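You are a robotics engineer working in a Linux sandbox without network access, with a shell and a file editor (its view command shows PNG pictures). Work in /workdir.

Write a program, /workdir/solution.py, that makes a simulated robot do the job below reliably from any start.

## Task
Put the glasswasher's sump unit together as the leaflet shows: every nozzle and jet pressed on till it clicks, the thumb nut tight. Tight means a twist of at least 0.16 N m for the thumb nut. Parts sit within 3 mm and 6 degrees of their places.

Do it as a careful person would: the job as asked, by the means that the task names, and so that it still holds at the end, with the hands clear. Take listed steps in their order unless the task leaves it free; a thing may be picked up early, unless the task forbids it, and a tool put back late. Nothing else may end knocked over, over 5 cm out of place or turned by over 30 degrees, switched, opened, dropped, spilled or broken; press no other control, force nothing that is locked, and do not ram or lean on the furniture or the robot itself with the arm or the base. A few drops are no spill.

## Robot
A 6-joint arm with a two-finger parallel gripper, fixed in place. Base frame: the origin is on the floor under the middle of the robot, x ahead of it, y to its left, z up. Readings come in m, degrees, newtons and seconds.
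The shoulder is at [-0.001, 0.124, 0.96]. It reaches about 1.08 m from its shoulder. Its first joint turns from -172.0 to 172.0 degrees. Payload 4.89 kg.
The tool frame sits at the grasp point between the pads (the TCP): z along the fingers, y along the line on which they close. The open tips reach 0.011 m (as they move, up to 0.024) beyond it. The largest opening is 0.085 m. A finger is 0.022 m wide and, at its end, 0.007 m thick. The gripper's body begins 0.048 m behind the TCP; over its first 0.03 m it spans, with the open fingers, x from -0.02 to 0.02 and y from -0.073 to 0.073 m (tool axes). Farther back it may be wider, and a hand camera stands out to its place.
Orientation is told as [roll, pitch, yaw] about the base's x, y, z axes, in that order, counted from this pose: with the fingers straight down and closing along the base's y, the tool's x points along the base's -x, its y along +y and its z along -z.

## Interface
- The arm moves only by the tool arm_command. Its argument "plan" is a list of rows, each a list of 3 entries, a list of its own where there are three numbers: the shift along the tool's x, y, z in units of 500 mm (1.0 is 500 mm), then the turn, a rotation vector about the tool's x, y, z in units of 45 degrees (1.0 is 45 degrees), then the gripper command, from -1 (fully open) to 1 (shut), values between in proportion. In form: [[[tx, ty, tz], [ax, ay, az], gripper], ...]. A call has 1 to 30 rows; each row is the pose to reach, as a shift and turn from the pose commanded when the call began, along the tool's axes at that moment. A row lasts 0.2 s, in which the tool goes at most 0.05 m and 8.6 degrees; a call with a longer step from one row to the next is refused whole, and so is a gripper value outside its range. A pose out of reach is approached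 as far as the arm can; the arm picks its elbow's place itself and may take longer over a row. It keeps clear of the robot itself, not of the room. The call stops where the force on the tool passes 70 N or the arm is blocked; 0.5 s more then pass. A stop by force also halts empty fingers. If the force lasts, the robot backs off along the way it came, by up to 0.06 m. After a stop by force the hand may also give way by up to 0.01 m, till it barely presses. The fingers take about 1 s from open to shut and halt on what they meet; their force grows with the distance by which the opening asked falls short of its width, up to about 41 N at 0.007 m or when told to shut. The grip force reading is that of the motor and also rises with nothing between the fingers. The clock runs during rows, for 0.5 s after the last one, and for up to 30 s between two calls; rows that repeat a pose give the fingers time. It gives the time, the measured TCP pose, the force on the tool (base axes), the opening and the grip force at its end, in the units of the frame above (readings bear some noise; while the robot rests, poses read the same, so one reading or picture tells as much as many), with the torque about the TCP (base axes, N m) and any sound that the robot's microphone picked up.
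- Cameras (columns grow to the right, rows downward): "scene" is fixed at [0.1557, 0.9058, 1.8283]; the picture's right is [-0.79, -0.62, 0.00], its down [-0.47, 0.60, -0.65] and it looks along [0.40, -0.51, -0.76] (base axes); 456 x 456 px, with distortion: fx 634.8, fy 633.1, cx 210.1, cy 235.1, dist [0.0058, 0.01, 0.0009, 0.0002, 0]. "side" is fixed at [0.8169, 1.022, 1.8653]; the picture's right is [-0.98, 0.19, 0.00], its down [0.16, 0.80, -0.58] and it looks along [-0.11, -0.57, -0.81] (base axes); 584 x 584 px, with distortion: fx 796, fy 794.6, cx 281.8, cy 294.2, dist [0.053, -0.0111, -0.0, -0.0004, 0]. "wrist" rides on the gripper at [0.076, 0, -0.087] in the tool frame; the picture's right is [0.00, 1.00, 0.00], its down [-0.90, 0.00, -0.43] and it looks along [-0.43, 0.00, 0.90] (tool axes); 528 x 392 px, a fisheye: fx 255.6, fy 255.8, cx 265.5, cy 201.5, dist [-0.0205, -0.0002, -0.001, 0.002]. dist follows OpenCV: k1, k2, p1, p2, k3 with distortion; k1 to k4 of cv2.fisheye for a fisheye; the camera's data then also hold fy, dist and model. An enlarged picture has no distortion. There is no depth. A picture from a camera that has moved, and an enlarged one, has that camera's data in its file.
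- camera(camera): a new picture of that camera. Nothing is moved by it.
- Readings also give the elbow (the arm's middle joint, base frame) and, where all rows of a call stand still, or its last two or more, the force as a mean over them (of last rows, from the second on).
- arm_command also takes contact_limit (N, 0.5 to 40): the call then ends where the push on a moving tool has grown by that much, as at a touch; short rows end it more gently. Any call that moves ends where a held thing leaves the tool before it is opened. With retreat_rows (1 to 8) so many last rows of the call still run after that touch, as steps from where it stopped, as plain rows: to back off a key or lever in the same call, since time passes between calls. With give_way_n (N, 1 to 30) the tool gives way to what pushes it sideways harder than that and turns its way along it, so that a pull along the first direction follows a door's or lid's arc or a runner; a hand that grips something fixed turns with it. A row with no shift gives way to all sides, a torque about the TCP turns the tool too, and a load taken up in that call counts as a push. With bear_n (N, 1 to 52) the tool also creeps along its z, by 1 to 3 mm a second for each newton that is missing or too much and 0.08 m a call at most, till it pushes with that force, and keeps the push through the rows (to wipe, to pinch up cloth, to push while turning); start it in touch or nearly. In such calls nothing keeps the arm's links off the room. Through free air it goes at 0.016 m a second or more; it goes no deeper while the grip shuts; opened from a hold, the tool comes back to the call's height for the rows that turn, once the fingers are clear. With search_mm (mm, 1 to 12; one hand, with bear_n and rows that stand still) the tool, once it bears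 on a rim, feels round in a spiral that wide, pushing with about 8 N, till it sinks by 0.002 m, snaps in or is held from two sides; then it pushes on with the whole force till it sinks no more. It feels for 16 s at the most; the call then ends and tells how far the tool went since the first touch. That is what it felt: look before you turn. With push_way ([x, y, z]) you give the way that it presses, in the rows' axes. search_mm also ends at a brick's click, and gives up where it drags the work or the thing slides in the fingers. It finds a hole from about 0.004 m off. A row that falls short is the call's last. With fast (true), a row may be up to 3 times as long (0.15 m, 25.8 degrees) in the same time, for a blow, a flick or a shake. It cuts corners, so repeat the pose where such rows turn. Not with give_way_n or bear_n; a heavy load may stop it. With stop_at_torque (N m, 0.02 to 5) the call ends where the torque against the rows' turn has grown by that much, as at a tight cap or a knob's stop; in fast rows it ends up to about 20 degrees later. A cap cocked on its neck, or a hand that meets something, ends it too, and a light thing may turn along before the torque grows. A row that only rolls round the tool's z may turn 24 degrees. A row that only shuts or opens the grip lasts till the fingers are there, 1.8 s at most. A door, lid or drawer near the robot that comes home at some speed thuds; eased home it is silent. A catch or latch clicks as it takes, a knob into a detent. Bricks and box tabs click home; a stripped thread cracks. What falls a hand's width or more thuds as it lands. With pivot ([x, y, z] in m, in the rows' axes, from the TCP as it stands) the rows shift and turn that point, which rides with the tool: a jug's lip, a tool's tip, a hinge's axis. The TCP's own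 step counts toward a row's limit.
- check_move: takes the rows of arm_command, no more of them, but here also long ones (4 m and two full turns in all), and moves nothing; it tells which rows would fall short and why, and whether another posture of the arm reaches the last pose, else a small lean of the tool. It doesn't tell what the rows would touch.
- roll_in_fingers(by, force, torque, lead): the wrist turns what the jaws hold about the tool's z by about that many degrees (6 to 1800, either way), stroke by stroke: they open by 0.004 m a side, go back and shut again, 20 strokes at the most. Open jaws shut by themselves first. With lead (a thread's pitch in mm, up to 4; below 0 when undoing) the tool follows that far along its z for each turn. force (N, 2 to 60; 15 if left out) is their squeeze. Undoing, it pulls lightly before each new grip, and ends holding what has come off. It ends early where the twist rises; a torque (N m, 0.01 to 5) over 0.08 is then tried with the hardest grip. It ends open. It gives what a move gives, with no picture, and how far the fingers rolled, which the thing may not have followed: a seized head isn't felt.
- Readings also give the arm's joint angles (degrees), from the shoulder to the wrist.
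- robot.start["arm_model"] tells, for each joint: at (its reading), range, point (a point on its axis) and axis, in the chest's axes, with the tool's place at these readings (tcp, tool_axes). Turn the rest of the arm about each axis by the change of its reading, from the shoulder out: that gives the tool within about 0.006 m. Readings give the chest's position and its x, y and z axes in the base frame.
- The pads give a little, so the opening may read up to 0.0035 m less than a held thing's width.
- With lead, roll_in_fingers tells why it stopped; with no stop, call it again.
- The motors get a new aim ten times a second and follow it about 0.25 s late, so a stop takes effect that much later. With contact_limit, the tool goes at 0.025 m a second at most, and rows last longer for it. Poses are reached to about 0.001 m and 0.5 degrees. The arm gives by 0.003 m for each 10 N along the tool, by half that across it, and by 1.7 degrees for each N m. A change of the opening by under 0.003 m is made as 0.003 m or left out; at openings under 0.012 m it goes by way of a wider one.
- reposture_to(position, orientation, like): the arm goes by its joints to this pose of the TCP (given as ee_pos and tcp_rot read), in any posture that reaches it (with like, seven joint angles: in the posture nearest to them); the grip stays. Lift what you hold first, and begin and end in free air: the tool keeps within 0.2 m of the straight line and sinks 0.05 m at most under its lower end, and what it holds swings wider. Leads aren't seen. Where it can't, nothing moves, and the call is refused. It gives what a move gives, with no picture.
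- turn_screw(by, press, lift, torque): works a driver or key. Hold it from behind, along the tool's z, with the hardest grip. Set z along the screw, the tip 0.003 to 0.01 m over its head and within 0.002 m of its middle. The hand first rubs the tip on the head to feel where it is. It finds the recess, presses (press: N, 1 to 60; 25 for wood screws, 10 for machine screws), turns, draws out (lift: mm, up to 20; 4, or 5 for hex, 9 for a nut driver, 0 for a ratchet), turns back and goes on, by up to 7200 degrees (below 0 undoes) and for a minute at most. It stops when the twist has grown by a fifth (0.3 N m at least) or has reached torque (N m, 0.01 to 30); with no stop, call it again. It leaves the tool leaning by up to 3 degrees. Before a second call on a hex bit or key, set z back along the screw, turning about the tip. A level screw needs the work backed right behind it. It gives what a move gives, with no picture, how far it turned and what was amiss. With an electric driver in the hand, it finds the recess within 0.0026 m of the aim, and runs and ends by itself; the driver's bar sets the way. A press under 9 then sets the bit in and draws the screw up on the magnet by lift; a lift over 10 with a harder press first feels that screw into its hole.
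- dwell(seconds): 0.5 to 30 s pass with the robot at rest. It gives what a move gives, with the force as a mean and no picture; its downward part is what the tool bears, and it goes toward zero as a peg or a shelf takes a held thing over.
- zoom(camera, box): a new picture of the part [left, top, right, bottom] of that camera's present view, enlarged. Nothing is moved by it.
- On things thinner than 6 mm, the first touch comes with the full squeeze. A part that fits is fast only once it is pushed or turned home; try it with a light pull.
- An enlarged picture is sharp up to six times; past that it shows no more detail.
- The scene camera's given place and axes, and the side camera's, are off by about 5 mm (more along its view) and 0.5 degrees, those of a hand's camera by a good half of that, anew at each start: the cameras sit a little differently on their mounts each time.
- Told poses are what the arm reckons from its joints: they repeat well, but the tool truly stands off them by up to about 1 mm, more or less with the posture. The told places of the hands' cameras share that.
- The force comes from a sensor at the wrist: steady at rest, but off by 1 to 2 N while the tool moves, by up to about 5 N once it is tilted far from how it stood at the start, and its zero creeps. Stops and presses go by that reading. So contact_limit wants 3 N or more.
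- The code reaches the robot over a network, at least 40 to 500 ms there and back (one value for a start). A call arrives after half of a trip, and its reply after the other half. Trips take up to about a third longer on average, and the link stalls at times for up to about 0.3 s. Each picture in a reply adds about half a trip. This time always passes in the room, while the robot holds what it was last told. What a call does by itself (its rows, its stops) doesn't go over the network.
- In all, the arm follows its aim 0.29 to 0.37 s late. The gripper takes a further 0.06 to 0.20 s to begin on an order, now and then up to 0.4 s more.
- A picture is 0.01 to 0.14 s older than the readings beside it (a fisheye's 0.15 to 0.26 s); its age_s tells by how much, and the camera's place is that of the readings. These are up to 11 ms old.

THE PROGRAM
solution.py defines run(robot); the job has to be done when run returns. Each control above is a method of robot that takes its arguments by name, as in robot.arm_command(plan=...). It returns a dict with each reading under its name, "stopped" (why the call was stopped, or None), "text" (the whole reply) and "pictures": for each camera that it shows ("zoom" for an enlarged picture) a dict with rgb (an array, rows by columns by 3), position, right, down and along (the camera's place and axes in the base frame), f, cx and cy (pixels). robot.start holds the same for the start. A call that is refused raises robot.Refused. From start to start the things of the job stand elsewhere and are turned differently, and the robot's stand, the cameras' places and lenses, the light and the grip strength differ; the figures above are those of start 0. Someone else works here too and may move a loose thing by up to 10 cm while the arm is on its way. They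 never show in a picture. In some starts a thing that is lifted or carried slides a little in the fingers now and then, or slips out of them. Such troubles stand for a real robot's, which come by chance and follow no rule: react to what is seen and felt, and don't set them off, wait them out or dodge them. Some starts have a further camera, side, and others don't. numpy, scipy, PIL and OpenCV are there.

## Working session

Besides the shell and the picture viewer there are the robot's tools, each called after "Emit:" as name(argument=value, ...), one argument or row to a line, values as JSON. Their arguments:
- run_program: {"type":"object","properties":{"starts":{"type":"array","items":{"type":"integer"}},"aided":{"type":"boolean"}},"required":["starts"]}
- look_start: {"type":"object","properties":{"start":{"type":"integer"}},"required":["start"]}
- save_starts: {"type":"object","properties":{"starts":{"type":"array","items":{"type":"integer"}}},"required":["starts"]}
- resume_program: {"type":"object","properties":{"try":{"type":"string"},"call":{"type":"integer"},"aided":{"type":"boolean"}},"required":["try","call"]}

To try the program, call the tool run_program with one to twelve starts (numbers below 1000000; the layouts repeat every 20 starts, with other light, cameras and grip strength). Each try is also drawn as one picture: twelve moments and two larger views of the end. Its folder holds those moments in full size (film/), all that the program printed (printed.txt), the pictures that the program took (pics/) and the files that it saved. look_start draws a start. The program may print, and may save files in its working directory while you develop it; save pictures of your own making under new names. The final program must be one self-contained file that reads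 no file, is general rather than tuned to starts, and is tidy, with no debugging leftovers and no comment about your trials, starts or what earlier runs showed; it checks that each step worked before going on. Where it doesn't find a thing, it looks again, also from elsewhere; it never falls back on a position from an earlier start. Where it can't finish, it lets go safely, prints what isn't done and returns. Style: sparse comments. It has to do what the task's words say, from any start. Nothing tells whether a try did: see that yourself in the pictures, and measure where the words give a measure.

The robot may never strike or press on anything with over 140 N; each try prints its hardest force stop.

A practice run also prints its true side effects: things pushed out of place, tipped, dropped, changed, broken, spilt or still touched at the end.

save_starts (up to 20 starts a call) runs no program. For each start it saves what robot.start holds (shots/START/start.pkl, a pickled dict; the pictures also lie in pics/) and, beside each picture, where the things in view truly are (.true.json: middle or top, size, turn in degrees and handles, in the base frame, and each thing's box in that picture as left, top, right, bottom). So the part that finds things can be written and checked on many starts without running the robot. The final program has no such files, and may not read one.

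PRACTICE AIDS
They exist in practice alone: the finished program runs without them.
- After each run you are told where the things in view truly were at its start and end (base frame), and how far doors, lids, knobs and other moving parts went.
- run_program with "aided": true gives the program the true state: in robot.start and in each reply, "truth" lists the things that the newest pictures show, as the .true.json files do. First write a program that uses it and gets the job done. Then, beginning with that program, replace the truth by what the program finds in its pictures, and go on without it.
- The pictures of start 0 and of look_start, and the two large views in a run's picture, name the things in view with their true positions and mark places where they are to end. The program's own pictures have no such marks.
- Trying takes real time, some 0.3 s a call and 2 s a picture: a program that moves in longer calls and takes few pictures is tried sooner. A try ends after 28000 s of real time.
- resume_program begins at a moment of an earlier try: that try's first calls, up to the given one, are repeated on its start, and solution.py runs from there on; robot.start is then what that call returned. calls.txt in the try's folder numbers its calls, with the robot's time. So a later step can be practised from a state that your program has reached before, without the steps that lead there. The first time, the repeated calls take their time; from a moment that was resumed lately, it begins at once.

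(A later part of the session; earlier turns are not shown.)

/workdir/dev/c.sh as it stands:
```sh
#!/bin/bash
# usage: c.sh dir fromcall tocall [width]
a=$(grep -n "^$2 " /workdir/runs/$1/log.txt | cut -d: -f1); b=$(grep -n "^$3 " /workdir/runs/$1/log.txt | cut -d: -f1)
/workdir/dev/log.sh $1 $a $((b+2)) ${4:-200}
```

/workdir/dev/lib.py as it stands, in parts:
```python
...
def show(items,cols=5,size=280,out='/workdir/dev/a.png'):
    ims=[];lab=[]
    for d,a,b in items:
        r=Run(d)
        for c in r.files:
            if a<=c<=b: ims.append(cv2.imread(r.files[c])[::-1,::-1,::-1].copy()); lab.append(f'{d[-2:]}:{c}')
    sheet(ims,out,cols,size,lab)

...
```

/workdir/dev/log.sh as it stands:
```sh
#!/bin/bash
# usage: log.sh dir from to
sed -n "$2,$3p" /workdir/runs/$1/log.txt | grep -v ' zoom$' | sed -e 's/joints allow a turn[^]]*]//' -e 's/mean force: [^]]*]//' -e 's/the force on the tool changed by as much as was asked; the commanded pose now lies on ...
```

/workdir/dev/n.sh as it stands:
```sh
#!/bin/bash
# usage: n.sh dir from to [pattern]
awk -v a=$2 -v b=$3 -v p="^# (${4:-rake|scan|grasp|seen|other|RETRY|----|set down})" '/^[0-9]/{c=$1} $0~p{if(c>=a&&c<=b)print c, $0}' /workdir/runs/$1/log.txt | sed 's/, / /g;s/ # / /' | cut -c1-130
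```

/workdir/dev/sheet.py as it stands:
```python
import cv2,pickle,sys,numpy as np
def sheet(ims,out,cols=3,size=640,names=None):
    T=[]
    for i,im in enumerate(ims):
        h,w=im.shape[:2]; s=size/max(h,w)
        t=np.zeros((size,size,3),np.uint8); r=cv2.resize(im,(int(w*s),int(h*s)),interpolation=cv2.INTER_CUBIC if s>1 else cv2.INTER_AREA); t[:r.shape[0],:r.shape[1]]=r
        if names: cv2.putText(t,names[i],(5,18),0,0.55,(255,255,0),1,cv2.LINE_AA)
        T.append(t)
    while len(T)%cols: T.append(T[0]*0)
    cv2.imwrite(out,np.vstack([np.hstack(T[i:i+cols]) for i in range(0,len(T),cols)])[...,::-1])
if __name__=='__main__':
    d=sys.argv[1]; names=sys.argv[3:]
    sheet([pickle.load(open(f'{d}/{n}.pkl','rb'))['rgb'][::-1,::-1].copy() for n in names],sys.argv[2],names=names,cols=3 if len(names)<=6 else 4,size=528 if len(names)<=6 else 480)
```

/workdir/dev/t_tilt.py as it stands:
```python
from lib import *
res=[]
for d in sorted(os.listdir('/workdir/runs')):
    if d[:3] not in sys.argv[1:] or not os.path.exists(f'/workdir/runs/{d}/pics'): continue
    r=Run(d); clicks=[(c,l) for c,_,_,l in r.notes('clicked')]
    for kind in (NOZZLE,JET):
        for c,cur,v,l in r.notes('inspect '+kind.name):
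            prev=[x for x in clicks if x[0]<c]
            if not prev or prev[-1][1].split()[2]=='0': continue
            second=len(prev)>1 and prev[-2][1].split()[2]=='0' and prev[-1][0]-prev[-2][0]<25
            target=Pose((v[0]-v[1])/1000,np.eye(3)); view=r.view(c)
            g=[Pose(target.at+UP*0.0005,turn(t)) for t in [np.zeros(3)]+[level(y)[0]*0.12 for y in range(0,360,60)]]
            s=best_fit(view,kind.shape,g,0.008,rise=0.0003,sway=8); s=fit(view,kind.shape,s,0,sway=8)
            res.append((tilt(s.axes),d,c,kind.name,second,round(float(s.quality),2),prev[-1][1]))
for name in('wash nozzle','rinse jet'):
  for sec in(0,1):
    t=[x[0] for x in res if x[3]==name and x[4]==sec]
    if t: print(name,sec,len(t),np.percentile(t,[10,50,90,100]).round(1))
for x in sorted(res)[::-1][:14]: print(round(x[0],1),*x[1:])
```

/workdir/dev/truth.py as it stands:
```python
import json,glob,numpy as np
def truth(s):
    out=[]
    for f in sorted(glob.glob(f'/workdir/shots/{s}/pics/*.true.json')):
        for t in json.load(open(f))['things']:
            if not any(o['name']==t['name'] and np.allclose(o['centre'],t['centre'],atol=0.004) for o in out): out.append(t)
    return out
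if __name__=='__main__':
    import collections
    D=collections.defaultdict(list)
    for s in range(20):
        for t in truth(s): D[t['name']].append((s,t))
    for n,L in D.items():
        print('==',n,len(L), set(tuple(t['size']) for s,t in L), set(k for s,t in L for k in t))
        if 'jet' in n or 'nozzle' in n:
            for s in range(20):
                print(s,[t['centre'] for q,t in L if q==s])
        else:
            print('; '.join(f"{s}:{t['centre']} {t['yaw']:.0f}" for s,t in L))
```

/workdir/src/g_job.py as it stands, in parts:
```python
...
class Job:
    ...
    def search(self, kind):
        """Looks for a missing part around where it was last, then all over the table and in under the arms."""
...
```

Emit:
run_program(
  starts=[99,92,102,103,104,105,106,107],
)

```text
start 99: the program ran to its end; ended at 1103 s after 699 calls; force stops 0; side effects: none; picture: runs/059_start99/film.png
truly, at the start (base frame, m): sump plate middle [0.603, -0.256, 0.799], turned -136.0 degrees; fine filter middle [0.517, -0.508, 0.744], turned -135.0 degrees; scrap strainer middle [0.465, -0.561, 0.746], turned -135.0 degrees; overflow pipe middle [0.288, -0.595, 0.745], turned -114.0 degrees; bearing ring middle [0.827, -0.18, 0.736], turned -135.0 degrees; wash arm middle [0.862, -0.025, 0.739], turned 135.0 degrees; spacer bush middle [0.473, -0.151, 0.728], turned 103.0 degrees; rinse arm middle [0.814, -0.073, 0.737], turned 135.0 degrees; bearing ring middle [0.774, -0.127, 0.736], turned -135.0 degrees; wash nozzle middle [0.52, -0.707, 0.728], turned 88.0 degrees; wash nozzle middle [0.162, -0.452, 0.728], turned 126.0 degrees; wash nozzle middle [0.391, -0.23, 0.728], turned 43.0 degrees; wash nozzle middle [0.245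, -0.455, 0.734], turned 145.0 degrees; rinse jet middle [0.675, -0.393, 0.728], turned -30.0 degrees; rinse jet middle [0.726, -0.411, 0.728], turned -27.0 degrees; rinse jet middle [0.278, -0.428, 0.734], turned 133.0 degrees
truly, at the end (base frame, m): sump plate middle [0.603, -0.256, 0.799], turned -136.0 degrees; fine filter middle [0.63, -0.161, 0.76], turned -111.0 degrees; scrap strainer middle [0.629, -0.162, 0.774], turned -101.0 degrees; overflow pipe middle [0.507, -0.279, 0.767], turned -70.0 degrees; bearing ring middle [0.827, -0.18, 0.736], turned -135.0 degrees; wash arm middle [0.604, -0.255, 0.813], turned 44.0 degrees; spacer bush middle [0.473, -0.151, 0.728], turned 103.0 degrees; rinse arm middle [0.814, -0.073, 0.737], turned 135.0 degrees; bearing ring middle [0.603, -0.256, 0.797], turned -153.0 degrees; wash nozzle middle [0.521, -0.335, 0.826], turned 102.0 degrees; wash nozzle middle [0.358, -0.428, 0.754], turned 91.0 degrees; wash nozzle middle [0.56, -0.297, 0.826], turned -42.0 degrees; wash nozzle middle [0.647, -0.214, 0.826], turned -91.0 degrees; rinse jet middle [0.675, -0.393, 0.728], turned -30.0 degrees; rinse jet middle [0.726, -0.411, 0.728], turned -27.0 degrees; rinse jet middle [0.278, -0.428, 0.734], turned 133.0 degrees
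Trying again: the fingers met something
Trying again: the fingers met something
Trying again: the fingers met something
Trying again: the fingers met something
Trying again: the wash nozzle isn't where it was
Trying again: the wash nozzle doesn't lie as it seemed
Trying again: the wash nozzle isn't where it was
Trying again: the wash nozzle doesn't lie as it seemed
Trying again: the wash nozzle isn't where it was
Trying again: the wash nozzle isn't where it was
Trying again: the wash nozzle isn't where it was
Trying again: the wash nozzle isn't where it was
Trying again: the wash nozzle isn't where it was
Trying again: the wash nozzle doesn't lie as it seemed
Trying again: the wash nozzle isn't where it was
Trying again: the wash nozzle doesn't lie as it seemed
Trying again: the wash nozzle isn't where it was
Trying again: the wash nozzle doesn't lie as it seemed
Trying again: the wash nozzle isn't where it was
Trying again: the wash nozzle doesn't lie as it seemed
Trying again: the wash nozzle isn't where it was
Trying again: the wash nozzle doesn't lie as it seemed
Trying again: the wash nozzle isn't where it was
Not done: the wash nozzle couldn't be fitted.
Not fitted: wash nozzle, spacer bush, rinse arm, bearing ring, thumb nut, rinse jet, rinse jet, rinse jet, rinse jet

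start 92: the program ran to its end; ended at 966 s after 496 calls; force stops 0; side effects: none; picture: runs/059_start92/film.png
truly, at the start (base frame, m): sump plate middle [0.567, 0.234, 0.799], turned -90.0 degrees; fine filter middle [0.675, 0.006, 0.744], turned -90.0 degrees; scrap strainer middle [0.675, -0.068, 0.746], turned -90.0 degrees; overflow pipe middle [0.669, -0.132, 0.751], turned -90.0 degrees; bearing ring middle [0.672, 0.455, 0.736], turned -91.0 degrees; wash arm middle [0.59, 0.59, 0.739], turned 179.0 degrees; spacer bush middle [0.723, 0.265, 0.728], turned -166.0 degrees; rinse arm middle [0.589, 0.522, 0.737], turned 179.0 degrees; bearing ring middle [0.597, 0.456, 0.736], turned -91.0 degrees; wash nozzle middle [0.784, -0.102, 0.728], turned 163.0 degrees; wash nozzle middle [0.655, -0.23, 0.728], turned -92.0 degrees; wash nozzle middle [0.419, 0.25, 0.728], turned 26.0 degrees; wash nozzle middle [0.618, -0.215, 0.728], turned 76.0 degrees; rinse jet middle [0.394, 0.009, 0.728], turned 5.0 degrees; rinse jet middle [0.384, 0.049, 0.728], turned 115.0 degrees; rinse jet middle [0.415, 0.184, 0.728], turned 25.0 degrees
truly, at the end (base frame, m): sump plate middle [0.567, 0.234, 0.799], turned -90.0 degrees; fine filter middle [0.517, 0.319, 0.76], turned -60.0 degrees; scrap strainer middle [0.517, 0.32, 0.774], turned -50.0 degrees; overflow pipe middle [0.517, 0.149, 0.767], turned -59.0 degrees; bearing ring middle [0.566, 0.234, 0.862], turned -90.0 degrees; wash arm middle [0.566, 0.234, 0.813], turned 90.0 degrees; spacer bush middle [0.566, 0.234, 0.832], turned -166.0 degrees; rinse arm middle [0.566, 0.234, 0.851], turned -180.0 degrees; bearing ring middle [0.567, 0.233, 0.797], turned -81.0 degrees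; wash nozzle middle [0.567, 0.294, 0.826], turned -87.0 degrees; wash nozzle middle [0.567, 0.349, 0.826], turned 37.0 degrees; wash nozzle middle [0.566, 0.174, 0.826], turned -170.0 degrees; wash nozzle middle [0.566, 0.119, 0.826], turned 35.0 degrees; rinse jet middle [0.458, 0.233, 0.862], turned 5.0 degrees; rinse jet middle [0.621, 0.234, 0.862], turned 165.0 degrees; rinse jet middle [0.511, 0.234, 0.862], turned 115.0 degrees
Trying again: the wash nozzle slipped out of the fingers

start 102: the program ran to its end; ended at 1707 s after 740 calls; force stops 0; side effects: none; picture: runs/059_start102/film.png
truly, at the start (base frame, m): sump plate middle [0.567, 0.034, 0.799], turned -90.0 degrees; fine filter middle [0.675, -0.194, 0.744], turned -90.0 degrees; scrap strainer middle [0.382, -0.293, 0.74], turned -103.0 degrees; overflow pipe middle [0.651, -0.43, 0.745], turned 73.0 degrees; bearing ring middle [0.65, 0.243, 0.736], turned -91.0 degrees; wash arm middle [0.567, 0.379, 0.739], turned 179.0 degrees; spacer bush middle [0.391, 0.006, 0.728], turned -146.0 degrees; rinse arm middle [0.566, 0.311, 0.737], turned 179.0 degrees; bearing ring middle [0.575, 0.244, 0.736], turned -91.0 degrees; wash nozzle middle [0.44, -0.183, 0.734], turned 124.0 degrees; wash nozzle middle [0.581, -0.421, 0.728], turned -37.0 degrees; wash nozzle middle [0.421, 0.064, 0.728], turned -93.0 degrees; wash nozzle middle [0.389, -0.059, 0.728], turned -23.0 degrees; rinse jet middle [0.439, -0.224, 0.734], turned -51.0 degrees; rinse jet middle [0.391, -0.128, 0.728], turned 103.0 degrees; rinse jet middle [0.489, -0.436, 0.728], turned -84.0 degrees
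truly, at the end (base frame, m): sump plate middle [0.567, 0.034, 0.799], turned -90.0 degrees; fine filter middle [0.517, 0.118, 0.76], turned -79.0 degrees; scrap strainer middle [0.517, 0.118, 0.774], turned -37.0 degrees; overflow pipe middle [0.517, -0.052, 0.767], turned 103.0 degrees; bearing ring middle [0.567, 0.034, 0.862], turned -112.0 degrees; wash arm middle [0.566, 0.034, 0.813], turned 90.0 degrees; spacer bush middle [0.566, 0.034, 0.832], turned -136.0 degrees; rinse arm middle [0.566, 0.034, 0.851], turned 179.0 degrees; bearing ring middle [0.567, 0.034, 0.797], turned -111.0 degrees; wash nozzle middle [0.566, -0.081, 0.826], turned 149.0 degrees; wash nozzle middle [0.567, 0.149, 0.826], turned 108.0 degrees; wash nozzle middle [0.566, -0.026, 0.826], turned -173.0 degrees; wash nozzle middle [0.567, 0.094, 0.826], turned 131.0 degrees; rinse jet middle [0.621, 0.033, 0.862], turned -3.0 degrees; rinse jet middle [0.511, 0.035, 0.862], turned 143.0 degrees; rinse jet middle [0.458, 0.035, 0.862], turned -29.0 degrees
Trying again: the wash nozzle missed its peg
Trying again: the wash arm isn't turned as it was
Trying again: the wash nozzle isn't where it was
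Trying again: the wash nozzle missed its peg
Trying again: the rinse jet slipped out of the fingers
Trying again: the rinse jet slipped out of the fingers
Trying again: the rinse jet doesn't lie as it seemed

start 103: the program ran to its end; ended at 1031 s after 508 calls; force stops 0; side effects: none; picture: runs/059_start103/film.png
truly, at the start (base frame, m): sump plate middle [0.617, 0.184, 0.799], turned -90.0 degrees; fine filter middle [0.723, -0.036, 0.744], turned -92.0 degrees; scrap strainer middle [0.721, -0.11, 0.746], turned -92.0 degrees; overflow pipe middle [0.759, -0.261, 0.745], turned -85.0 degrees; bearing ring middle [0.7, 0.402, 0.736], turned -88.0 degrees; wash arm middle [0.619, 0.529, 0.739], turned -172.0 degrees; spacer bush middle [0.46, 0.306, 0.728], turned -68.0 degrees; rinse arm middle [0.612, 0.465, 0.737], turned -178.0 degrees; bearing ring middle [0.625, 0.399, 0.736], turned -88.0 degrees; wash nozzle middle [0.485, -0.127, 0.734], turned -24.0 degrees; wash nozzle middle [0.774, 0.071, 0.728], turned 9.0 degrees; wash nozzle middle [0.899, -0.082, 0.728], turned 67.0 degrees; wash nozzle middle [0.431, -0.138, 0.728], turned 146.0 degrees; rinse jet middle [0.438, -0.025, 0.728], turned -44.0 degrees; rinse jet middle [0.472, 0.076, 0.728], turned -1.0 degrees; rinse jet middle [0.685, -0.272, 0.728], turned -9.0 degrees
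truly, at the end (base frame, m): sump plate middle [0.617, 0.184, 0.799], turned -90.0 degrees; fine filter middle [0.567, 0.268, 0.76], turned -61.0 degrees; scrap strainer middle [0.568, 0.267, 0.774], turned -61.0 degrees; overflow pipe middle [0.567, 0.099, 0.767], turned -34.0 degrees; bearing ring middle [0.617, 0.184, 0.862], turned -88.0 degrees; wash arm middle [0.616, 0.184, 0.813], turned 90.0 degrees; spacer bush middle [0.616, 0.184, 0.832], turned -88.0 degrees; rinse arm middle [0.617, 0.183, 0.851], turned -180.0 degrees; bearing ring middle [0.617, 0.183, 0.797], turned -85.0 degrees; wash nozzle middle [0.616, 0.244, 0.826], turned 136.0 degrees; wash nozzle middle [0.617, 0.124, 0.826], turned -70.0 degrees; wash nozzle middle [0.616, 0.299, 0.826], turned 57.0 degrees; wash nozzle middle [0.617, 0.069, 0.826], turned -123.0 degrees; rinse jet middle [0.672, 0.184, 0.862], turned -44.0 degrees; rinse jet middle [0.562, 0.183, 0.862], turned 10.0 degrees; rinse jet middle [0.509, 0.182, 0.862], turned 97.0 degrees
Trying again: the fingers didn't get the overflow pipe

start 104: the program ran to its end; ended at 1131 s after 608 calls; force stops 0; side effects: none; picture: runs/059_start104/film.png
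truly, at the start (base frame, m): sump plate middle [0.567, 0.134, 0.799], turned -90.0 degrees; fine filter middle [0.675, -0.094, 0.744], turned -90.0 degrees; scrap strainer middle [0.675, -0.168, 0.746], turned -90.0 degrees; overflow pipe middle [0.512, -0.339, 0.745], turned -6.0 degrees; bearing ring middle [0.654, 0.361, 0.736], turned -91.0 degrees; wash arm middle [0.571, 0.497, 0.739], turned 179.0 degrees; spacer bush middle [0.44, 0.369, 0.734], turned -122.0 degrees; rinse arm middle [0.57, 0.429, 0.737], turned 179.0 degrees; bearing ring middle [0.579, 0.363, 0.736], turned -91.0 degrees; wash nozzle middle [0.393, 0.032, 0.728], turned 121.0 degrees; wash nozzle middle [0.395, -0.269, 0.728], turned -102.0 degrees; wash nozzle middle [0.425, 0.171, 0.728], turned 24.0 degrees; wash nozzle middle [0.585, -0.309, 0.728], turned -34.0 degrees; rinse jet middle [0.424, -0.339, 0.728], turned -108.0 degrees; rinse jet middle [0.69, -0.314, 0.728], turned -178.0 degrees; rinse jet middle [0.706, 0.079, 0.728], turned -143.0 degrees
truly, at the end (base frame, m): sump plate middle [0.567, 0.134, 0.799], turned -90.0 degrees; fine filter middle [0.518, 0.219, 0.76], turned -60.0 degrees; scrap strainer middle [0.518, 0.221, 0.774], turned -61.0 degrees; overflow pipe middle [0.517, 0.049, 0.767], turned 32.0 degrees; bearing ring middle [0.567, 0.134, 0.862], turned -104.0 degrees; wash arm middle [0.566, 0.134, 0.813], turned 90.0 degrees; spacer bush middle [0.566, 0.134, 0.832], turned -122.0 degrees; rinse arm middle [0.567, 0.134, 0.851], turned -180.0 degrees; bearing ring middle [0.567, 0.134, 0.797], turned -90.0 degrees; wash nozzle middle [0.566, 0.194, 0.826], turned -122.0 degrees; wash nozzle middle [0.567, 0.019, 0.826], turned -139.0 degrees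; wash nozzle middle [0.567, 0.074, 0.826], turned -65.0 degrees; wash nozzle middle [0.566, 0.249, 0.826], turned -86.0 degrees; rinse jet middle [0.675, 0.135, 0.862], turned -77.0 degrees; rinse jet middle [0.459, 0.133, 0.862], turned -158.0 degrees; rinse jet middle [0.512, 0.133, 0.862], turned 138.0 degrees
Trying again: the wash nozzle missed its peg
Trying again: the wash nozzle has slid in the fingers
Trying again: the rinse jet slipped out of the fingers

start 105: the program ran to its end; ended at 1022 s after 547 calls; force stops 0; side effects: none; picture: runs/059_start105/film.png
truly, at the start (base frame, m): sump plate middle [0.667, 0.184, 0.799], turned -90.0 degrees; fine filter middle [0.775, -0.044, 0.744], turned -90.0 degrees; scrap strainer middle [0.637, -0.287, 0.74], turned -122.0 degrees; overflow pipe middle [0.889, -0.261, 0.745], turned 167.0 degrees; bearing ring middle [0.758, 0.405, 0.736], turned -88.0 degrees; wash arm middle [0.669, 0.536, 0.739], turned -178.0 degrees; spacer bush middle [0.82, 0.275, 0.728], turned -159.0 degrees; rinse arm middle [0.671, 0.468, 0.737], turned -178.0 degrees; bearing ring middle [0.683, 0.403, 0.736], turned -88.0 degrees; wash nozzle middle [0.757, -0.275, 0.728], turned 3.0 degrees; wash nozzle middle [0.875, -0.19, 0.728], turned 31.0 degrees; wash nozzle middle [0.491, 0.147, 0.728], turned 10.0 degrees; wash nozzle middle [0.481, -0.242, 0.728], turned 66.0 degrees; rinse jet middle [0.482, -0.126, 0.728], turned 161.0 degrees; rinse jet middle [0.539, -0.294, 0.728], turned -81.0 degrees; rinse jet middle [0.819, 0.188, 0.728], turned -121.0 degrees
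truly, at the end (base frame, m): sump plate middle [0.667, 0.184, 0.799], turned -90.0 degrees; fine filter middle [0.617, 0.269, 0.76], turned -49.0 degrees; scrap strainer middle [0.618, 0.269, 0.774], turned -63.0 degrees; overflow pipe middle [0.616, 0.099, 0.767], turned -134.0 degrees; bearing ring middle [0.667, 0.184, 0.862], turned -99.0 degrees; wash arm middle [0.666, 0.184, 0.813], turned 89.0 degrees; spacer bush middle [0.666, 0.184, 0.832], turned -169.0 degrees; rinse arm middle [0.667, 0.183, 0.851], turned 180.0 degrees; bearing ring middle [0.667, 0.185, 0.797], turned -102.0 degrees; wash nozzle middle [0.668, 0.299, 0.826], turned 127.0 degrees; wash nozzle middle [0.667, 0.244, 0.826], turned 152.0 degrees; wash nozzle middle [0.665, 0.124, 0.826], turned -80.0 degrees; wash nozzle middle [0.665, 0.069, 0.826], turned 16.0 degrees; rinse jet middle [0.559, 0.183, 0.862], turned 161.0 degrees; rinse jet middle [0.775, 0.183, 0.862], turned -35.0 degrees; rinse jet middle [0.722, 0.183, 0.862], turned 115.0 degrees

start 106: the program ran to its end; ended at 1042 s after 515 calls; force stops 0; side effects: none; picture: runs/059_start106/film.png
truly, at the start (base frame, m): sump plate middle [0.621, 0.151, 0.799], turned -90.0 degrees; fine filter middle [0.725, -0.094, 0.744], turned -90.0 degrees; scrap strainer middle [0.862, -0.217, 0.74], turned -150.0 degrees; overflow pipe middle [0.719, -0.232, 0.751], turned -90.0 degrees; bearing ring middle [0.712, 0.358, 0.736], turned -90.0 degrees; wash arm middle [0.627, 0.492, 0.739], turned 180.0 degrees; spacer bush middle [0.786, 0.293, 0.728], turned -17.0 degrees; rinse arm middle [0.627, 0.424, 0.737], turned 180.0 degrees; bearing ring middle [0.637, 0.358, 0.736], turned -90.0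 degrees; wash nozzle middle [0.587, -0.081, 0.734], turned -90.0 degrees; wash nozzle middle [0.44, 0.103, 0.728], turned -95.0 degrees; wash nozzle middle [0.75, -0.314, 0.728], turned 11.0 degrees; wash nozzle middle [0.433, 0.054, 0.728], turned -163.0 degrees; rinse jet middle [0.49, -0.308, 0.728], turned -54.0 degrees; rinse jet middle [0.487, -0.212, 0.734], turned -15.0 degrees; rinse jet middle [0.488, -0.154, 0.734], turned -164.0 degrees
truly, at the end (base frame, m): sump plate middle [0.621, 0.151, 0.799], turned -90.0 degrees; fine filter middle [0.571, 0.237, 0.76], turned -39.0 degrees; scrap strainer middle [0.572, 0.237, 0.774], turned -119.0 degrees; overflow pipe middle [0.572, 0.067, 0.767], turned -90.0 degrees; bearing ring middle [0.621, 0.152, 0.862], turned -89.0 degrees; wash arm middle [0.621, 0.151, 0.813], turned 90.0 degrees; spacer bush middle [0.621, 0.152, 0.832], turned -27.0 degrees; rinse arm middle [0.622, 0.152, 0.851], turned -179.0 degrees; bearing ring middle [0.621, 0.152, 0.797], turned -90.0 degrees; wash nozzle middle [0.621, 0.036, 0.826], turned -100.0 degrees; wash nozzle middle [0.621, 0.091, 0.826], turned 105.0 degrees; wash nozzle middle [0.62, 0.266, 0.826], turned 153.0 degrees; wash nozzle middle [0.62, 0.211, 0.826], turned -63.0 degrees; rinse jet middle [0.73, 0.153, 0.862], turned 13.0 degrees; rinse jet middle [0.677, 0.152, 0.862], turned 16.0 degrees; rinse jet middle [0.567, 0.151, 0.862], turned -134.0 degrees

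start 107: the program ran to its end; ended at 930 s after 505 calls; force stops 0; side effects: none; picture: runs/059_start107/film.png
truly, at the start (base frame, m): sump plate middle [0.617, 0.134, 0.799], turned -90.0 degrees; fine filter middle [0.725, -0.094, 0.744], turned -90.0 degrees; scrap strainer middle [0.634, -0.328, 0.74], turned 22.0 degrees; overflow pipe middle [0.762, 0.102, 0.745], turned -17.0 degrees; bearing ring middle [0.698, 0.359, 0.736], turned -87.0 degrees; wash arm middle [0.606, 0.488, 0.739], turned -177.0 degrees; spacer bush middle [0.746, 0.379, 0.734], turned -67.0 degrees; rinse arm middle [0.61, 0.42, 0.737], turned -177.0 degrees; bearing ring middle [0.623, 0.355, 0.736], turned -87.0 degrees; wash nozzle middle [0.819, -0.21, 0.728], turned 138.0 degrees; wash nozzle middle [0.458, 0.012, 0.728], turned -173.0 degrees; wash nozzle middle [0.441, -0.148, 0.728], turned 139.0 degrees; wash nozzle middle [0.475, -0.316, 0.728], turned 172.0 degrees; rinse jet middle [0.523, -0.37, 0.728], turned -63.0 degrees; rinse jet middle [0.508, -0.196, 0.734], turned 136.0 degrees; rinse jet middle [0.479, 0.052, 0.728], turned 178.0 degrees
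truly, at the end (base frame, m): sump plate middle [0.617, 0.134, 0.799], turned -90.0 degrees; fine filter middle [0.568, 0.22, 0.76], turned -40.0 degrees; scrap strainer middle [0.567, 0.22, 0.774], turned 82.0 degrees; overflow pipe middle [0.567, 0.049, 0.767], turned -46.0 degrees; bearing ring middle [0.617, 0.134, 0.862], turned -98.0 degrees; wash arm middle [0.616, 0.134, 0.813], turned 89.0 degrees; spacer bush middle [0.616, 0.134, 0.832], turned -78.0 degrees; rinse arm middle [0.617, 0.134, 0.851], turned -180.0 degrees; bearing ring middle [0.617, 0.134, 0.797], turned -110.0 degrees; wash nozzle middle [0.615, 0.019, 0.826], turned 75.0 degrees; wash nozzle middle [0.616, 0.074, 0.826], turned 57.0 degrees; wash nozzle middle [0.617, 0.194, 0.826], turned -132.0 degrees; wash nozzle middle [0.618, 0.249, 0.826], turned -37.0 degrees; rinse jet middle [0.725, 0.135, 0.862], turned -3.0 degrees; rinse jet middle [0.672, 0.135, 0.862], turned 137.0 degrees; rinse jet middle [0.562, 0.134, 0.862], turned 159.0 degrees
```

```bash
cd /workdir/dev && python3 t_tilt.py 059 | head -10; python3 sum.py 059 | cut -c1-260
```

```text
wash nozzle 0 29 [0.2 0.5 1.2 4.3]
wash nozzle 1 2 [0.7 0.8 0.8 0.9]
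rinse jet 0 28 [0.6 0.8 0.9 0.9]
4.3 059_start104 178 wash nozzle False 0.81 # clicked 1 -0.8
1.7 059_start104 264 wash nozzle False 0.69 # clicked 1 -1.3
1.3 059_start104 335 wash nozzle False 0.82 # clicked 1 0.2
1.1 059_start104 146 wash nozzle False 0.7 # clicked 1 0.6
0.9 059_start107 457 rinse jet False 0.75 # clicked 1 -1.9
0.9 059_start92 494 rinse jet False 0.58 # clicked 1 -2.5
0.9 059_start92 467 rinse jet False 0.63 # clicked 1 -2.2
== 059_start102 101:held(strainer 0.54 [1.1 -0.4 5.7] [-0.1 0.3 0.0]); 247:noclick; 249:held(nozzle 0.58 [2.3 -0.1 -4.1] [0.1 3.1 0.0]); 249:depth -2.7; 250:!wash nozzle missed its peg; 289:noclick; 291:depth 9.2; 308:!wash arm isn't turned as it was; 324:seen
== 059_start103 37:!fingers didn't get the overflow pipe; 51:held(pipe 0.44 [0.1 0.4 0.3] [-0.3 -0.3 0.2]); 351:nut proud -0.1; 508:askew [0.0 0.0] 
== 059_start104 111:held(arm 0.76 [-1.0 -0.0 2.7] [-0.3 -0.7 -2.6]); 190:noclick; 217:noclick; 219:held(nozzle 0.58 [-3.0 0.4 -5.3] [-0.9 -13.2 0.1]); 219:depth 4.2; 220:!wash nozzle missed its peg; 291:held(nozzle 0.63 [0.2 -0.1 -2.8] [0.5 0.8 0.0]); 291:!was
== 059_start105 41:held(pipe 0.44 [-1.1 0.2 0.2] [-0.1 -0.0 0.0]); 70:left11.9; 317:left38.1; 386:nut proud 0.0; 547:askew [-0.1 -0.9] 
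== 059_start106 323:nut proud -0.4; 399:held(jet 0.56 [-2.1 0.1 3.6] [0.3 3.5 0.0]); 499:askew [0.3 -0.9]; 515:askew [-0.1 -0.3] 
== 059_start107 342:nut proud 0.3; 505:askew [0.0 -0.8] 
== 059_start92 128:!wash nozzle slipped out of the fingers; 140:set(nozzle 60 79 5.7); 155:set(nozzle 58 7 6.2); 380:nut proud -0.6; 394:held(jet 0.6 [3.1 -0.1 -4.8] [0.1 2.5 -0.0]); 496:askew [0.2 -0.3] 
== 059_start99 190:noclick; 192:held(nozzle 0.7 [0.1 0.1 -2.9] [-0.5 1.2 -0.1]); 192:depth 3.8; 233:!fingers met something; 239:!fingers met something; 272:noclick; 274:held(nozzle 0.69 [-1.6 -0.4 -1.7] [0.2 -8.7 -0.0]); 274:depth 5.7; 309:seen(nozzle 0.34 [0.
```

```bash
cd /workdir/dev && ./n.sh 059_start99 0 360 "RETRY|----|scan|set down|grasp" | head -60; ./c.sh 059_start99 214 240 150 | head -50
```

```text
31 ---- overflow pipe
31 grasp 25 [16.0 0.0 45.0] 13.8
48 ---- fine filter
48 grasp 0 [-0.0 0.0 39.0] 16.6
65 ---- scrap strainer
65 grasp 0 [0.0 -0.0 52.0] 37.6
82 ---- bearing ring
82 grasp 0 [0.0 0.0 20.0] 4.9
100 ---- wash arm
100 grasp 0 [-0.0 -0.0 32.0] 8.3
117 ---- wash nozzle
117 grasp 0 [0.0 -0.0 26.0] 41.3
148 ---- wash nozzle
148 grasp 0 [0.0 0.0 34.0] 2.2
155 set down 0 0 34.9
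161 ---- wash nozzle
164 scan wash nozzle 1.84 q=0.97 at=[414.1 -429.3 725.6] d=[-0.3 0.6 -7.7] r=[-0.5 0.2 -0.0]
164 grasp 0 [-0.0 -0.0 26.0] 33.9
210 ---- wash nozzle
210 grasp 10 [4.0 0.0 28.0] 10.8
218 set down 10 0 39.5
224 ---- wash nozzle
227 scan wash nozzle 1.85 q=0.97 at=[386.6 -400.2 725.6] d=[0.0 0.3 -7.7] r=[0.0 -0.3 0.0]
227 grasp 0 [-0.0 0.0 26.0] 33.1
233 RETRY the fingers met something
234 ---- wash nozzle
234 grasp 0 [0.0 0.0 26.0] 38.5
239 RETRY the fingers met something
240 ---- wash nozzle
240 grasp 0 [-0.0 0.0 26.0] 34.2
245 RETRY the fingers met something
246 ---- wash nozzle
246 grasp 0 [-0.0 -0.0 26.0] 39.1
251 RETRY the fingers met something
252 ---- wash nozzle
252 grasp 0 [-0.0 -0.0 26.0] 43.2
292 ---- wash nozzle
292 grasp 10 [4.0 -0.0 28.0] 18.7
298 set down 10 0 41.4
304 ---- wash nozzle
307 scan wash nozzle 1.49 q=0.54 at=[356.9 -428.6 733.7] d=[-0.6 -0.9 0.4] r=[-1.0 2.2 0.0]
307 grasp 0 [-0.0 -0.0 26.0] 40.6
309 RETRY the wash nozzle isn't where it was
310 ---- wash nozzle
313 scan wash nozzle 1.30 q=0.55 at=[357.7 -429.0 733.7] d=[-0.5 -0.5 0.4] r=[-2.4 -0.2 -0.0]
313 grasp 0 [-0.0 -0.0 26.0] 41.3
315 RETRY the wash nozzle doesn't lie as it seemed
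316 ---- wash nozzle
316 grasp 42 [-9.0 0.0 23.0] 5.2
318 RETRY the wash nozzle isn't where it was
319 ---- wash nozzle
322 scan wash nozzle 1.08 q=0.53 at=[357.5 -428.9 733.7] d=[0.4 -0.5 0.4] r=[-2.1 0.1 -0.0]
325 scan wash nozzle 1.03 q=0.48 at=[349.4 -438.3 734.3] d=[-4.7 -5.6 1.0] r=[-38.1 79.3 40.9]
328 scan wash nozzle 1.10 q=0.54 at=[358.7 -427.3 733.6] d=[-1.0 -0.8 0.3] r=[-0.8 0.8 -0.0]
352 grasp 0 [-0.0 -0.0 26.0] 42.3
354 RETRY the wash nozzle doesn't lie as it seemed
355 ---- wash nozzle
355 grasp 42 [-9.0 0.0 22.0] 6.8
357 RETRY the wash nozzle isn't where it was
358 ---- wash nozzle
214 mv 3 t=353 [521.7 -706.1 767.0] [0.3 -10.0 -110.0] F [0.0 0.5 -0.2] M [-0.08 0.0 0.01] w=34.0 | 
215 mv 3 t=355 [521.0 -705.5 766.9] [0.3 -10.0 -110.0] F [0.2 0.5 -0.3] M [-0.06 0.02 0.01] w=34.0 | 
# settle 2 0.6
216 mv 7 lim=4 t=357 [520.5 -705.8 747.2] [-0.2 -10.0 -109.9] F [-0.2 0.1 0.0] M [-0.01 -0.03 0.01] w=34.0 | 
217 mv 1 t=358 [520.5 -705.9 747.3] [-0.2 -10.0 -109.9] F [-0.3 0.3 0.2] M [-0.03 -0.05 0.01] w=19.7 |  
218 mv 3 t=359 [520.4 -705.3 787.1] [-0.2 -10.0 -109.9] F [-0.1 0.2 -0.3] M [-0.03 -0.04 0.01] w=19.7 | 
# set down 10 0 39.5
219 mv 14 t=363 [386.6 -399.5 779.4] [-0.4 -10.0 -105.1] F [-0.2 0.6 -0.1] M [-0.08 -0.05 0.02] w=19.7 | 
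220 mv 2 t=364 [386.5 -399.3 767.2] [-0.5 -10.0 -105.1] F [-0.4 1.1 2.2] M [0.01 -0.01 0.01] w=19.7 | 
221 mv 15 lim=3 t=366 [386.6 -398.8 766.5] [-0.4 -10.0 -105.1] F [-0.7 1.6 3.1] M [0.02 0.03 -0.02] w=19.7 |  stopped in row 3: TOUCH
222 mv 1 t=367 [386.7 -398.9 766.7] [-0.4 -10.0 -105.1] F [-0.2 0.0 0.0] M [0.01 -0.04 0.02] w=23.1 |  
223 mv 1 t=368 [386.7 -398.9 766.7] [-0.4 -10.0 -105.1] F [-0.4 0.3 0.3] M [-0.02 -0.08 0.02] w=32.3 |  
224 mv 3 t=370 [386.2 -399.5 813.2] [-0.4 -10.0 -105.1] F [0.1 0.0 -0.5] M [-0.01 0.0 -0.01] w=32.3 | 
# ---- wash nozzle
225 mv 14 t=373 [441.0 -453.6 991.5] [0.1 0.4 -45.5] F [0.1 0.3 0.4] M [-0.04 0.01 0.0] w=84.7 | 
# scan wash nozzle 1.85 q=0.97 at=[386.6 -400.2 725.6] d=[0.0 0.3 -7.7] r=[0.0 -0.3 0.0]
# grasp 0 [-0.0 0.0 26.0] 33.1
228 mv 12 t=378 [404.0 -447.9 796.2] [-0.2 0.4 -70.2] F [0.2 0.4 -0.1] M [-0.06 0.02 0.01] w=33.7 | 
# seen q=0.76 at=[386.8 -400.4 725.6] d=[0.2 -0.2 0.1] r=[0.0 0.0 0.0]
230 mv 2 t=379 [386.2 -400.6 796.3] [-0.1 0.3 -70.2] F [0.5 -0.4 -0.2] M [0.07 0.07 0.0] w=33.7 | 
231 mv 4 t=381 [386.4 -401.1 772.4] [-0.2 0.4 -70.2] F [0.1 0.3 0.3] M [-0.05 0.0 0.0] w=33.7 | 
232 mv 3 t=382 [386.6 -400.2 772.2] [0.2 0.1 -69.7] F [0.0 0.0 -0.3] M [0.0 -0.02 0.01] w=33.7 | 
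# settle 1 0.3
233 mv 8 lim=4 t=384 [386.3 -400.1 769.0] [-0.1 -0.1 -70.0] F [0.4 0.4 0.9] M [-0.05 0.04 0.0] w=33.7 |  stopped in row 4: TOUCH
# RETRY the fingers met something
234 mv 4 t=385 [386.5 -400.0 798.5] [0.0 -0.2 -70.0] F [0.4 0.3 -0.5] M [-0.05 0.05 -0.01] w=33.7 | 
# ---- wash nozzle
# grasp 0 [0.0 0.0 26.0] 38.5
235 mv 8 t=388 [378.0 -449.5 795.7] [0.0 0.0 -99.8] F [-0.2 0.7 0.3] M [-0.1 -0.04 0.0] w=33.7 | 
# seen q=0.84 at=[386.6 -400.4 725.7] d=[-0.1 0.1 0.1] r=[0.0 0.0 0.0]
237 mv 2 t=389 [386.8 -400.3 795.5] [0.0 -0.1 -99.8] F [-0.1 0.1 -0.3] M [-0.01 -0.02 -0.01] w=33.7 | 
238 mv 4 t=390 [386.0 -400.1 771.8] [0.0 0.0 -99.8] F [-0.2 0.2 -0.1] M [-0.02 -0.04 0.01] w=33.7 | 
# settle 0 0.7
239 mv 7 lim=4 t=392 [386.8 -400.4 765.7] [-0.1 0.0 -99.8] F [-0.3 0.8 -0.1] M [-0.11 -0.04 0.0] w=33.7 |  stopped in row 5: TOUCH
# RETRY the fingers met something
240 mv 4 t=394 [387.0 -400.3 795.4] [0.0 0.0 -99.8] F [0.6 0.3 -0.1] M [-0.04 0.07 0.01] w=33.7 | 
# ---- wash nozzle
# grasp 0 [-0.0 0.0 26.0] 34.2
```

```bash
cd /workdir/dev && python3 - <<'E'
from lib import *
show([('059_start99',163,163),('059_start99',226,229),('059_start99',306,309)],cols=4,size=320)
E
./c.sh 059_start99 244 258 150 | grep "lim"; ./c.sh 059_start99 299 302 150
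```

```text
245 mv 8 lim=4 t=401 [386.7 -400.8 768.9] [-0.2 0.2 -40.0] F [0.1 1.0 0.9] M [-0.12 0.02 0.0] w=33.7 |  stopped in row 4: TOUCH
251 mv 7 lim=4 t=410 [386.3 -400.8 768.8] [-0.1 0.1 9.8] F [-0.3 1.5 3.4] M [-0.1 0.02 -0.01] w=33.7 |  stopped in row 4: TOUCH
257 mv 8 lim=4 t=418 [386.5 -400.0 751.8] [-0.1 0.0 39.8] F [0.0 0.4 0.2] M [-0.06 0.0 0.02] w=33.7 | 
299 mv 10 t=483 [358.3 -427.1 778.1] [0.0 -10.0 -134.7] F [-0.1 0.6 -0.3] M [-0.1 -0.02 0.02] w=20.1 | 
300 mv 2 t=484 [358.6 -427.6 772.9] [0.1 -10.2 -134.6] F [-2.5 5.1 20.7] M [0.04 0.04 0.02] w=20.1 | 
301 mv 15 lim=3 t=485 [358.7 -427.8 773.0] [0.1 -10.1 -134.6] F [0.1 0.6 1.1] M [-0.08 -0.01 0.01] w=20.1 |  stopped in row 3: TOUCH
302 mv 1 t=487 [358.6 -426.8 772.0] [0.1 -10.1 -135.1] F [-0.9 0.4 -0.1] M [-0.07 -0.12 0.04] w=23.5 |  
303 mv 1 t=488 [358.6 -426.8 772.0] [0.1 -10.0 -135.1] F [-0.7 0.6 -0.4] M [-0.09 -0.08 0.03] w=31.6 |  
304 mv 3 t=490 [359.0 -426.6 812.8] [0.1 -10.0 -135.1] F [-0.3 0.8 -0.7] M [-0.12 -0.03 0.02] w=31.6 | 
```

View /workdir/dev/a.png

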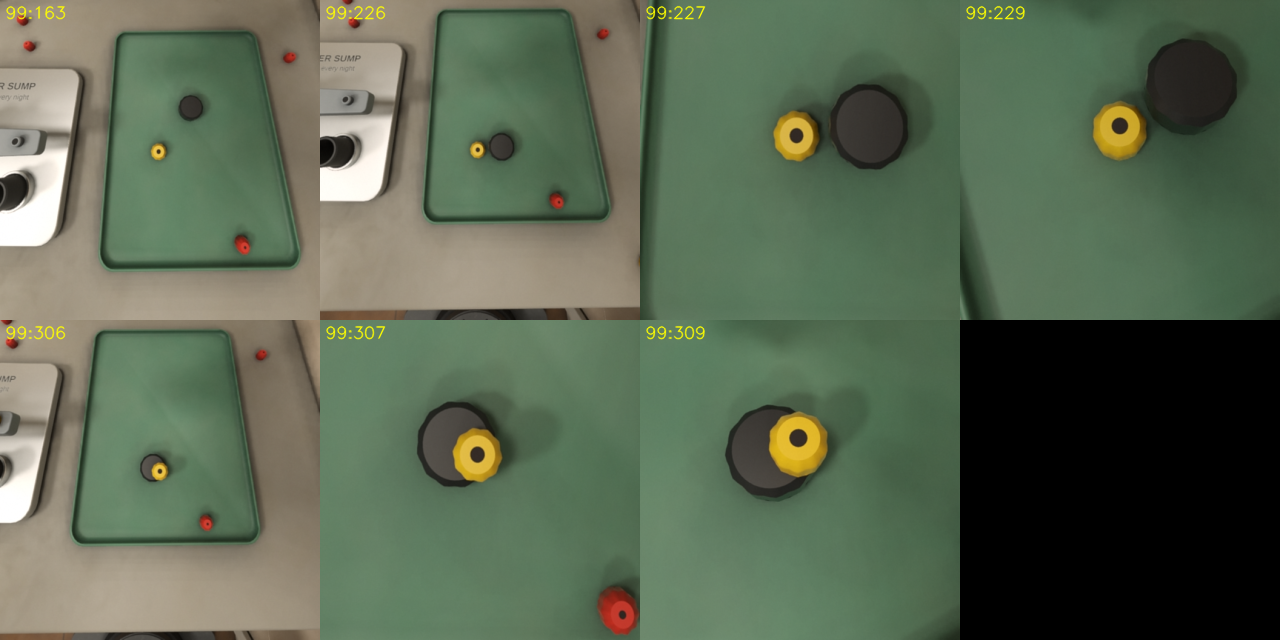

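```bash
cd /workdir/dev && python3 - <<'E'
import glob,re,numpy as np
out=[]
for f in sorted(glob.glob('/workdir/runs/0[4-5]*/log.txt')):
    L=open(f).read().splitlines()
    for i,l in enumerate(L):
        if 'plan=15 contact_limit=3' in l and ' mv ' in L[i-1]:
            z=lambda s: eval(re.search(r't=\d+ (\[[^]]*\])',s)[1])[2]
            sd=[x for x in L[max(0,i-6):i] if 'set down' in x]
            out.append((round(z(l)-z(L[i-1])+12,1),f.split('/')[3],l.split()[0],sd[-1:] ))
print(len(out),np.percentile([o[0] for o in out],[0,10,50,90]))
for o in sorted(out)[::-1][:10]: print(o)
E
```

```text
253 [-8.6  -1.08  0.1   1.2 ]
(12.2, '040_start62', '184', ['# set down 0 1 38.6'])
(12.2, '040_start62', '134', ['# set down 10 0 40.9'])
(12.1, '059_start99', '301', ['# set down 10 0 41.4'])
(12.1, '042_start68', '354', ['# set down 0 0 37.7'])
(12.1, '040_start61', '136', ['# set down 10 0 41.1'])
(12.1, '040_start51', '161', ['# set down 0 0 36.8'])
(11.3, '059_start99', '221', ['# set down 10 0 39.5'])
(8.4, '049_start66', '88', ['# set down 2 0 4.7'])
(7.8, '049_start66', '58', ['# set down 2 0 4.8'])
(7.8, '049_start66', '118', ['# set down 2 0 4.7'])
```

```bash
cd /workdir/dev && for a in "040_start62 183 186" "040_start62 133 136" "042_start68 353 356" "040_start61 135 138" "040_start51 160 163"; do ./c.sh $a 150 | head -3; echo; done
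```

```text
183 mv 2 t=404 [509.8 -214.2 767.9] [0.3 -0.2 -30.0] F [-0.1 -0.1 10.4] M [0.02 0.0 0.0] w=14.8 | 
184 mv 15 lim=3 t=406 [509.9 -214.2 768.1] [0.3 -0.1 -30.0] F [0.2 -0.1 1.2] M [0.03 -0.01 0.01] w=14.8 |  stopped in row 3: TOUCH
185 mv 1 t=407 [509.3 -213.4 768.0] [-0.2 0.1 -30.0] F [0.1 -0.5 -0.1] M [0.06 0.02 0.01] w=18.7 |  

133 mv 2 t=282 [514.1 -213.4 774.3] [0.0 10.3 -0.3] F [-1.8 0.3 12.3] M [0.16 0.15 -0.03] w=14.8 | 
134 mv 15 lim=3 t=283 [514.3 -213.5 774.5] [-0.1 10.1 -0.3] F [0.1 -1.2 1.1] M [0.15 -0.04 -0.03] w=14.8 |  stopped in row 3: TOUCH
135 mv 1 t=285 [514.3 -213.5 774.5] [0.0 10.1 -0.3] F [-0.3 -0.9 0.2] M [0.12 -0.04 -0.02] w=19.1 |  

353 mv 2 t=766 [457.8 -532.1 768.3] [-0.1 0.3 -134.9] F [0.4 0.5 7.2] M [0.18 0.02 0.02] w=14.9 | 
354 mv 15 lim=3 t=767 [457.9 -532.3 768.4] [-0.2 0.1 -134.9] F [0.4 -0.9 0.6] M [0.1 0.02 0.02] w=14.9 |  stopped in row 3: TOUCH
355 mv 1 t=769 [457.9 -532.2 768.4] [-0.2 0.1 -134.9] F [0.2 -0.6 -0.1] M [0.09 0.02 0.02] w=18.7 |  

135 mv 2 t=272 [659.7 -109.5 769.3] [0.0 -10.2 -60.2] F [-1.7 -0.1 10.9] M [0.12 0.06 0.02] w=14.7 | 
136 mv 15 lim=3 t=273 [659.8 -109.4 769.4] [0.0 -10.1 -60.2] F [-0.4 -0.4 2.2] M [0.1 -0.05 0.04] w=14.7 |  stopped in row 3: TOUCH
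137 mv 1 t=274 [659.8 -109.5 769.3] [0.0 -10.1 -60.2] F [-0.4 -0.6 1.2] M [0.11 -0.03 0.04] w=18.4 |  

160 mv 2 t=333 [558.2 -110.8 768.0] [-0.1 0.2 -29.7] F [-1.5 1.4 10.9] M [-0.04 0.08 0.01] w=14.8 | 
161 mv 15 lim=3 t=334 [558.3 -110.8 768.1] [-0.1 0.2 -29.7] F [0.3 1.1 1.9] M [-0.15 0.02 0.01] w=14.8 |  stopped in row 2: TOUCH
162 mv 1 t=336 [558.3 -110.8 768.1] [-0.1 0.2 -29.7] F [0.3 1.0 0.9] M [-0.14 0.04 0.01] w=18.9 |  
```

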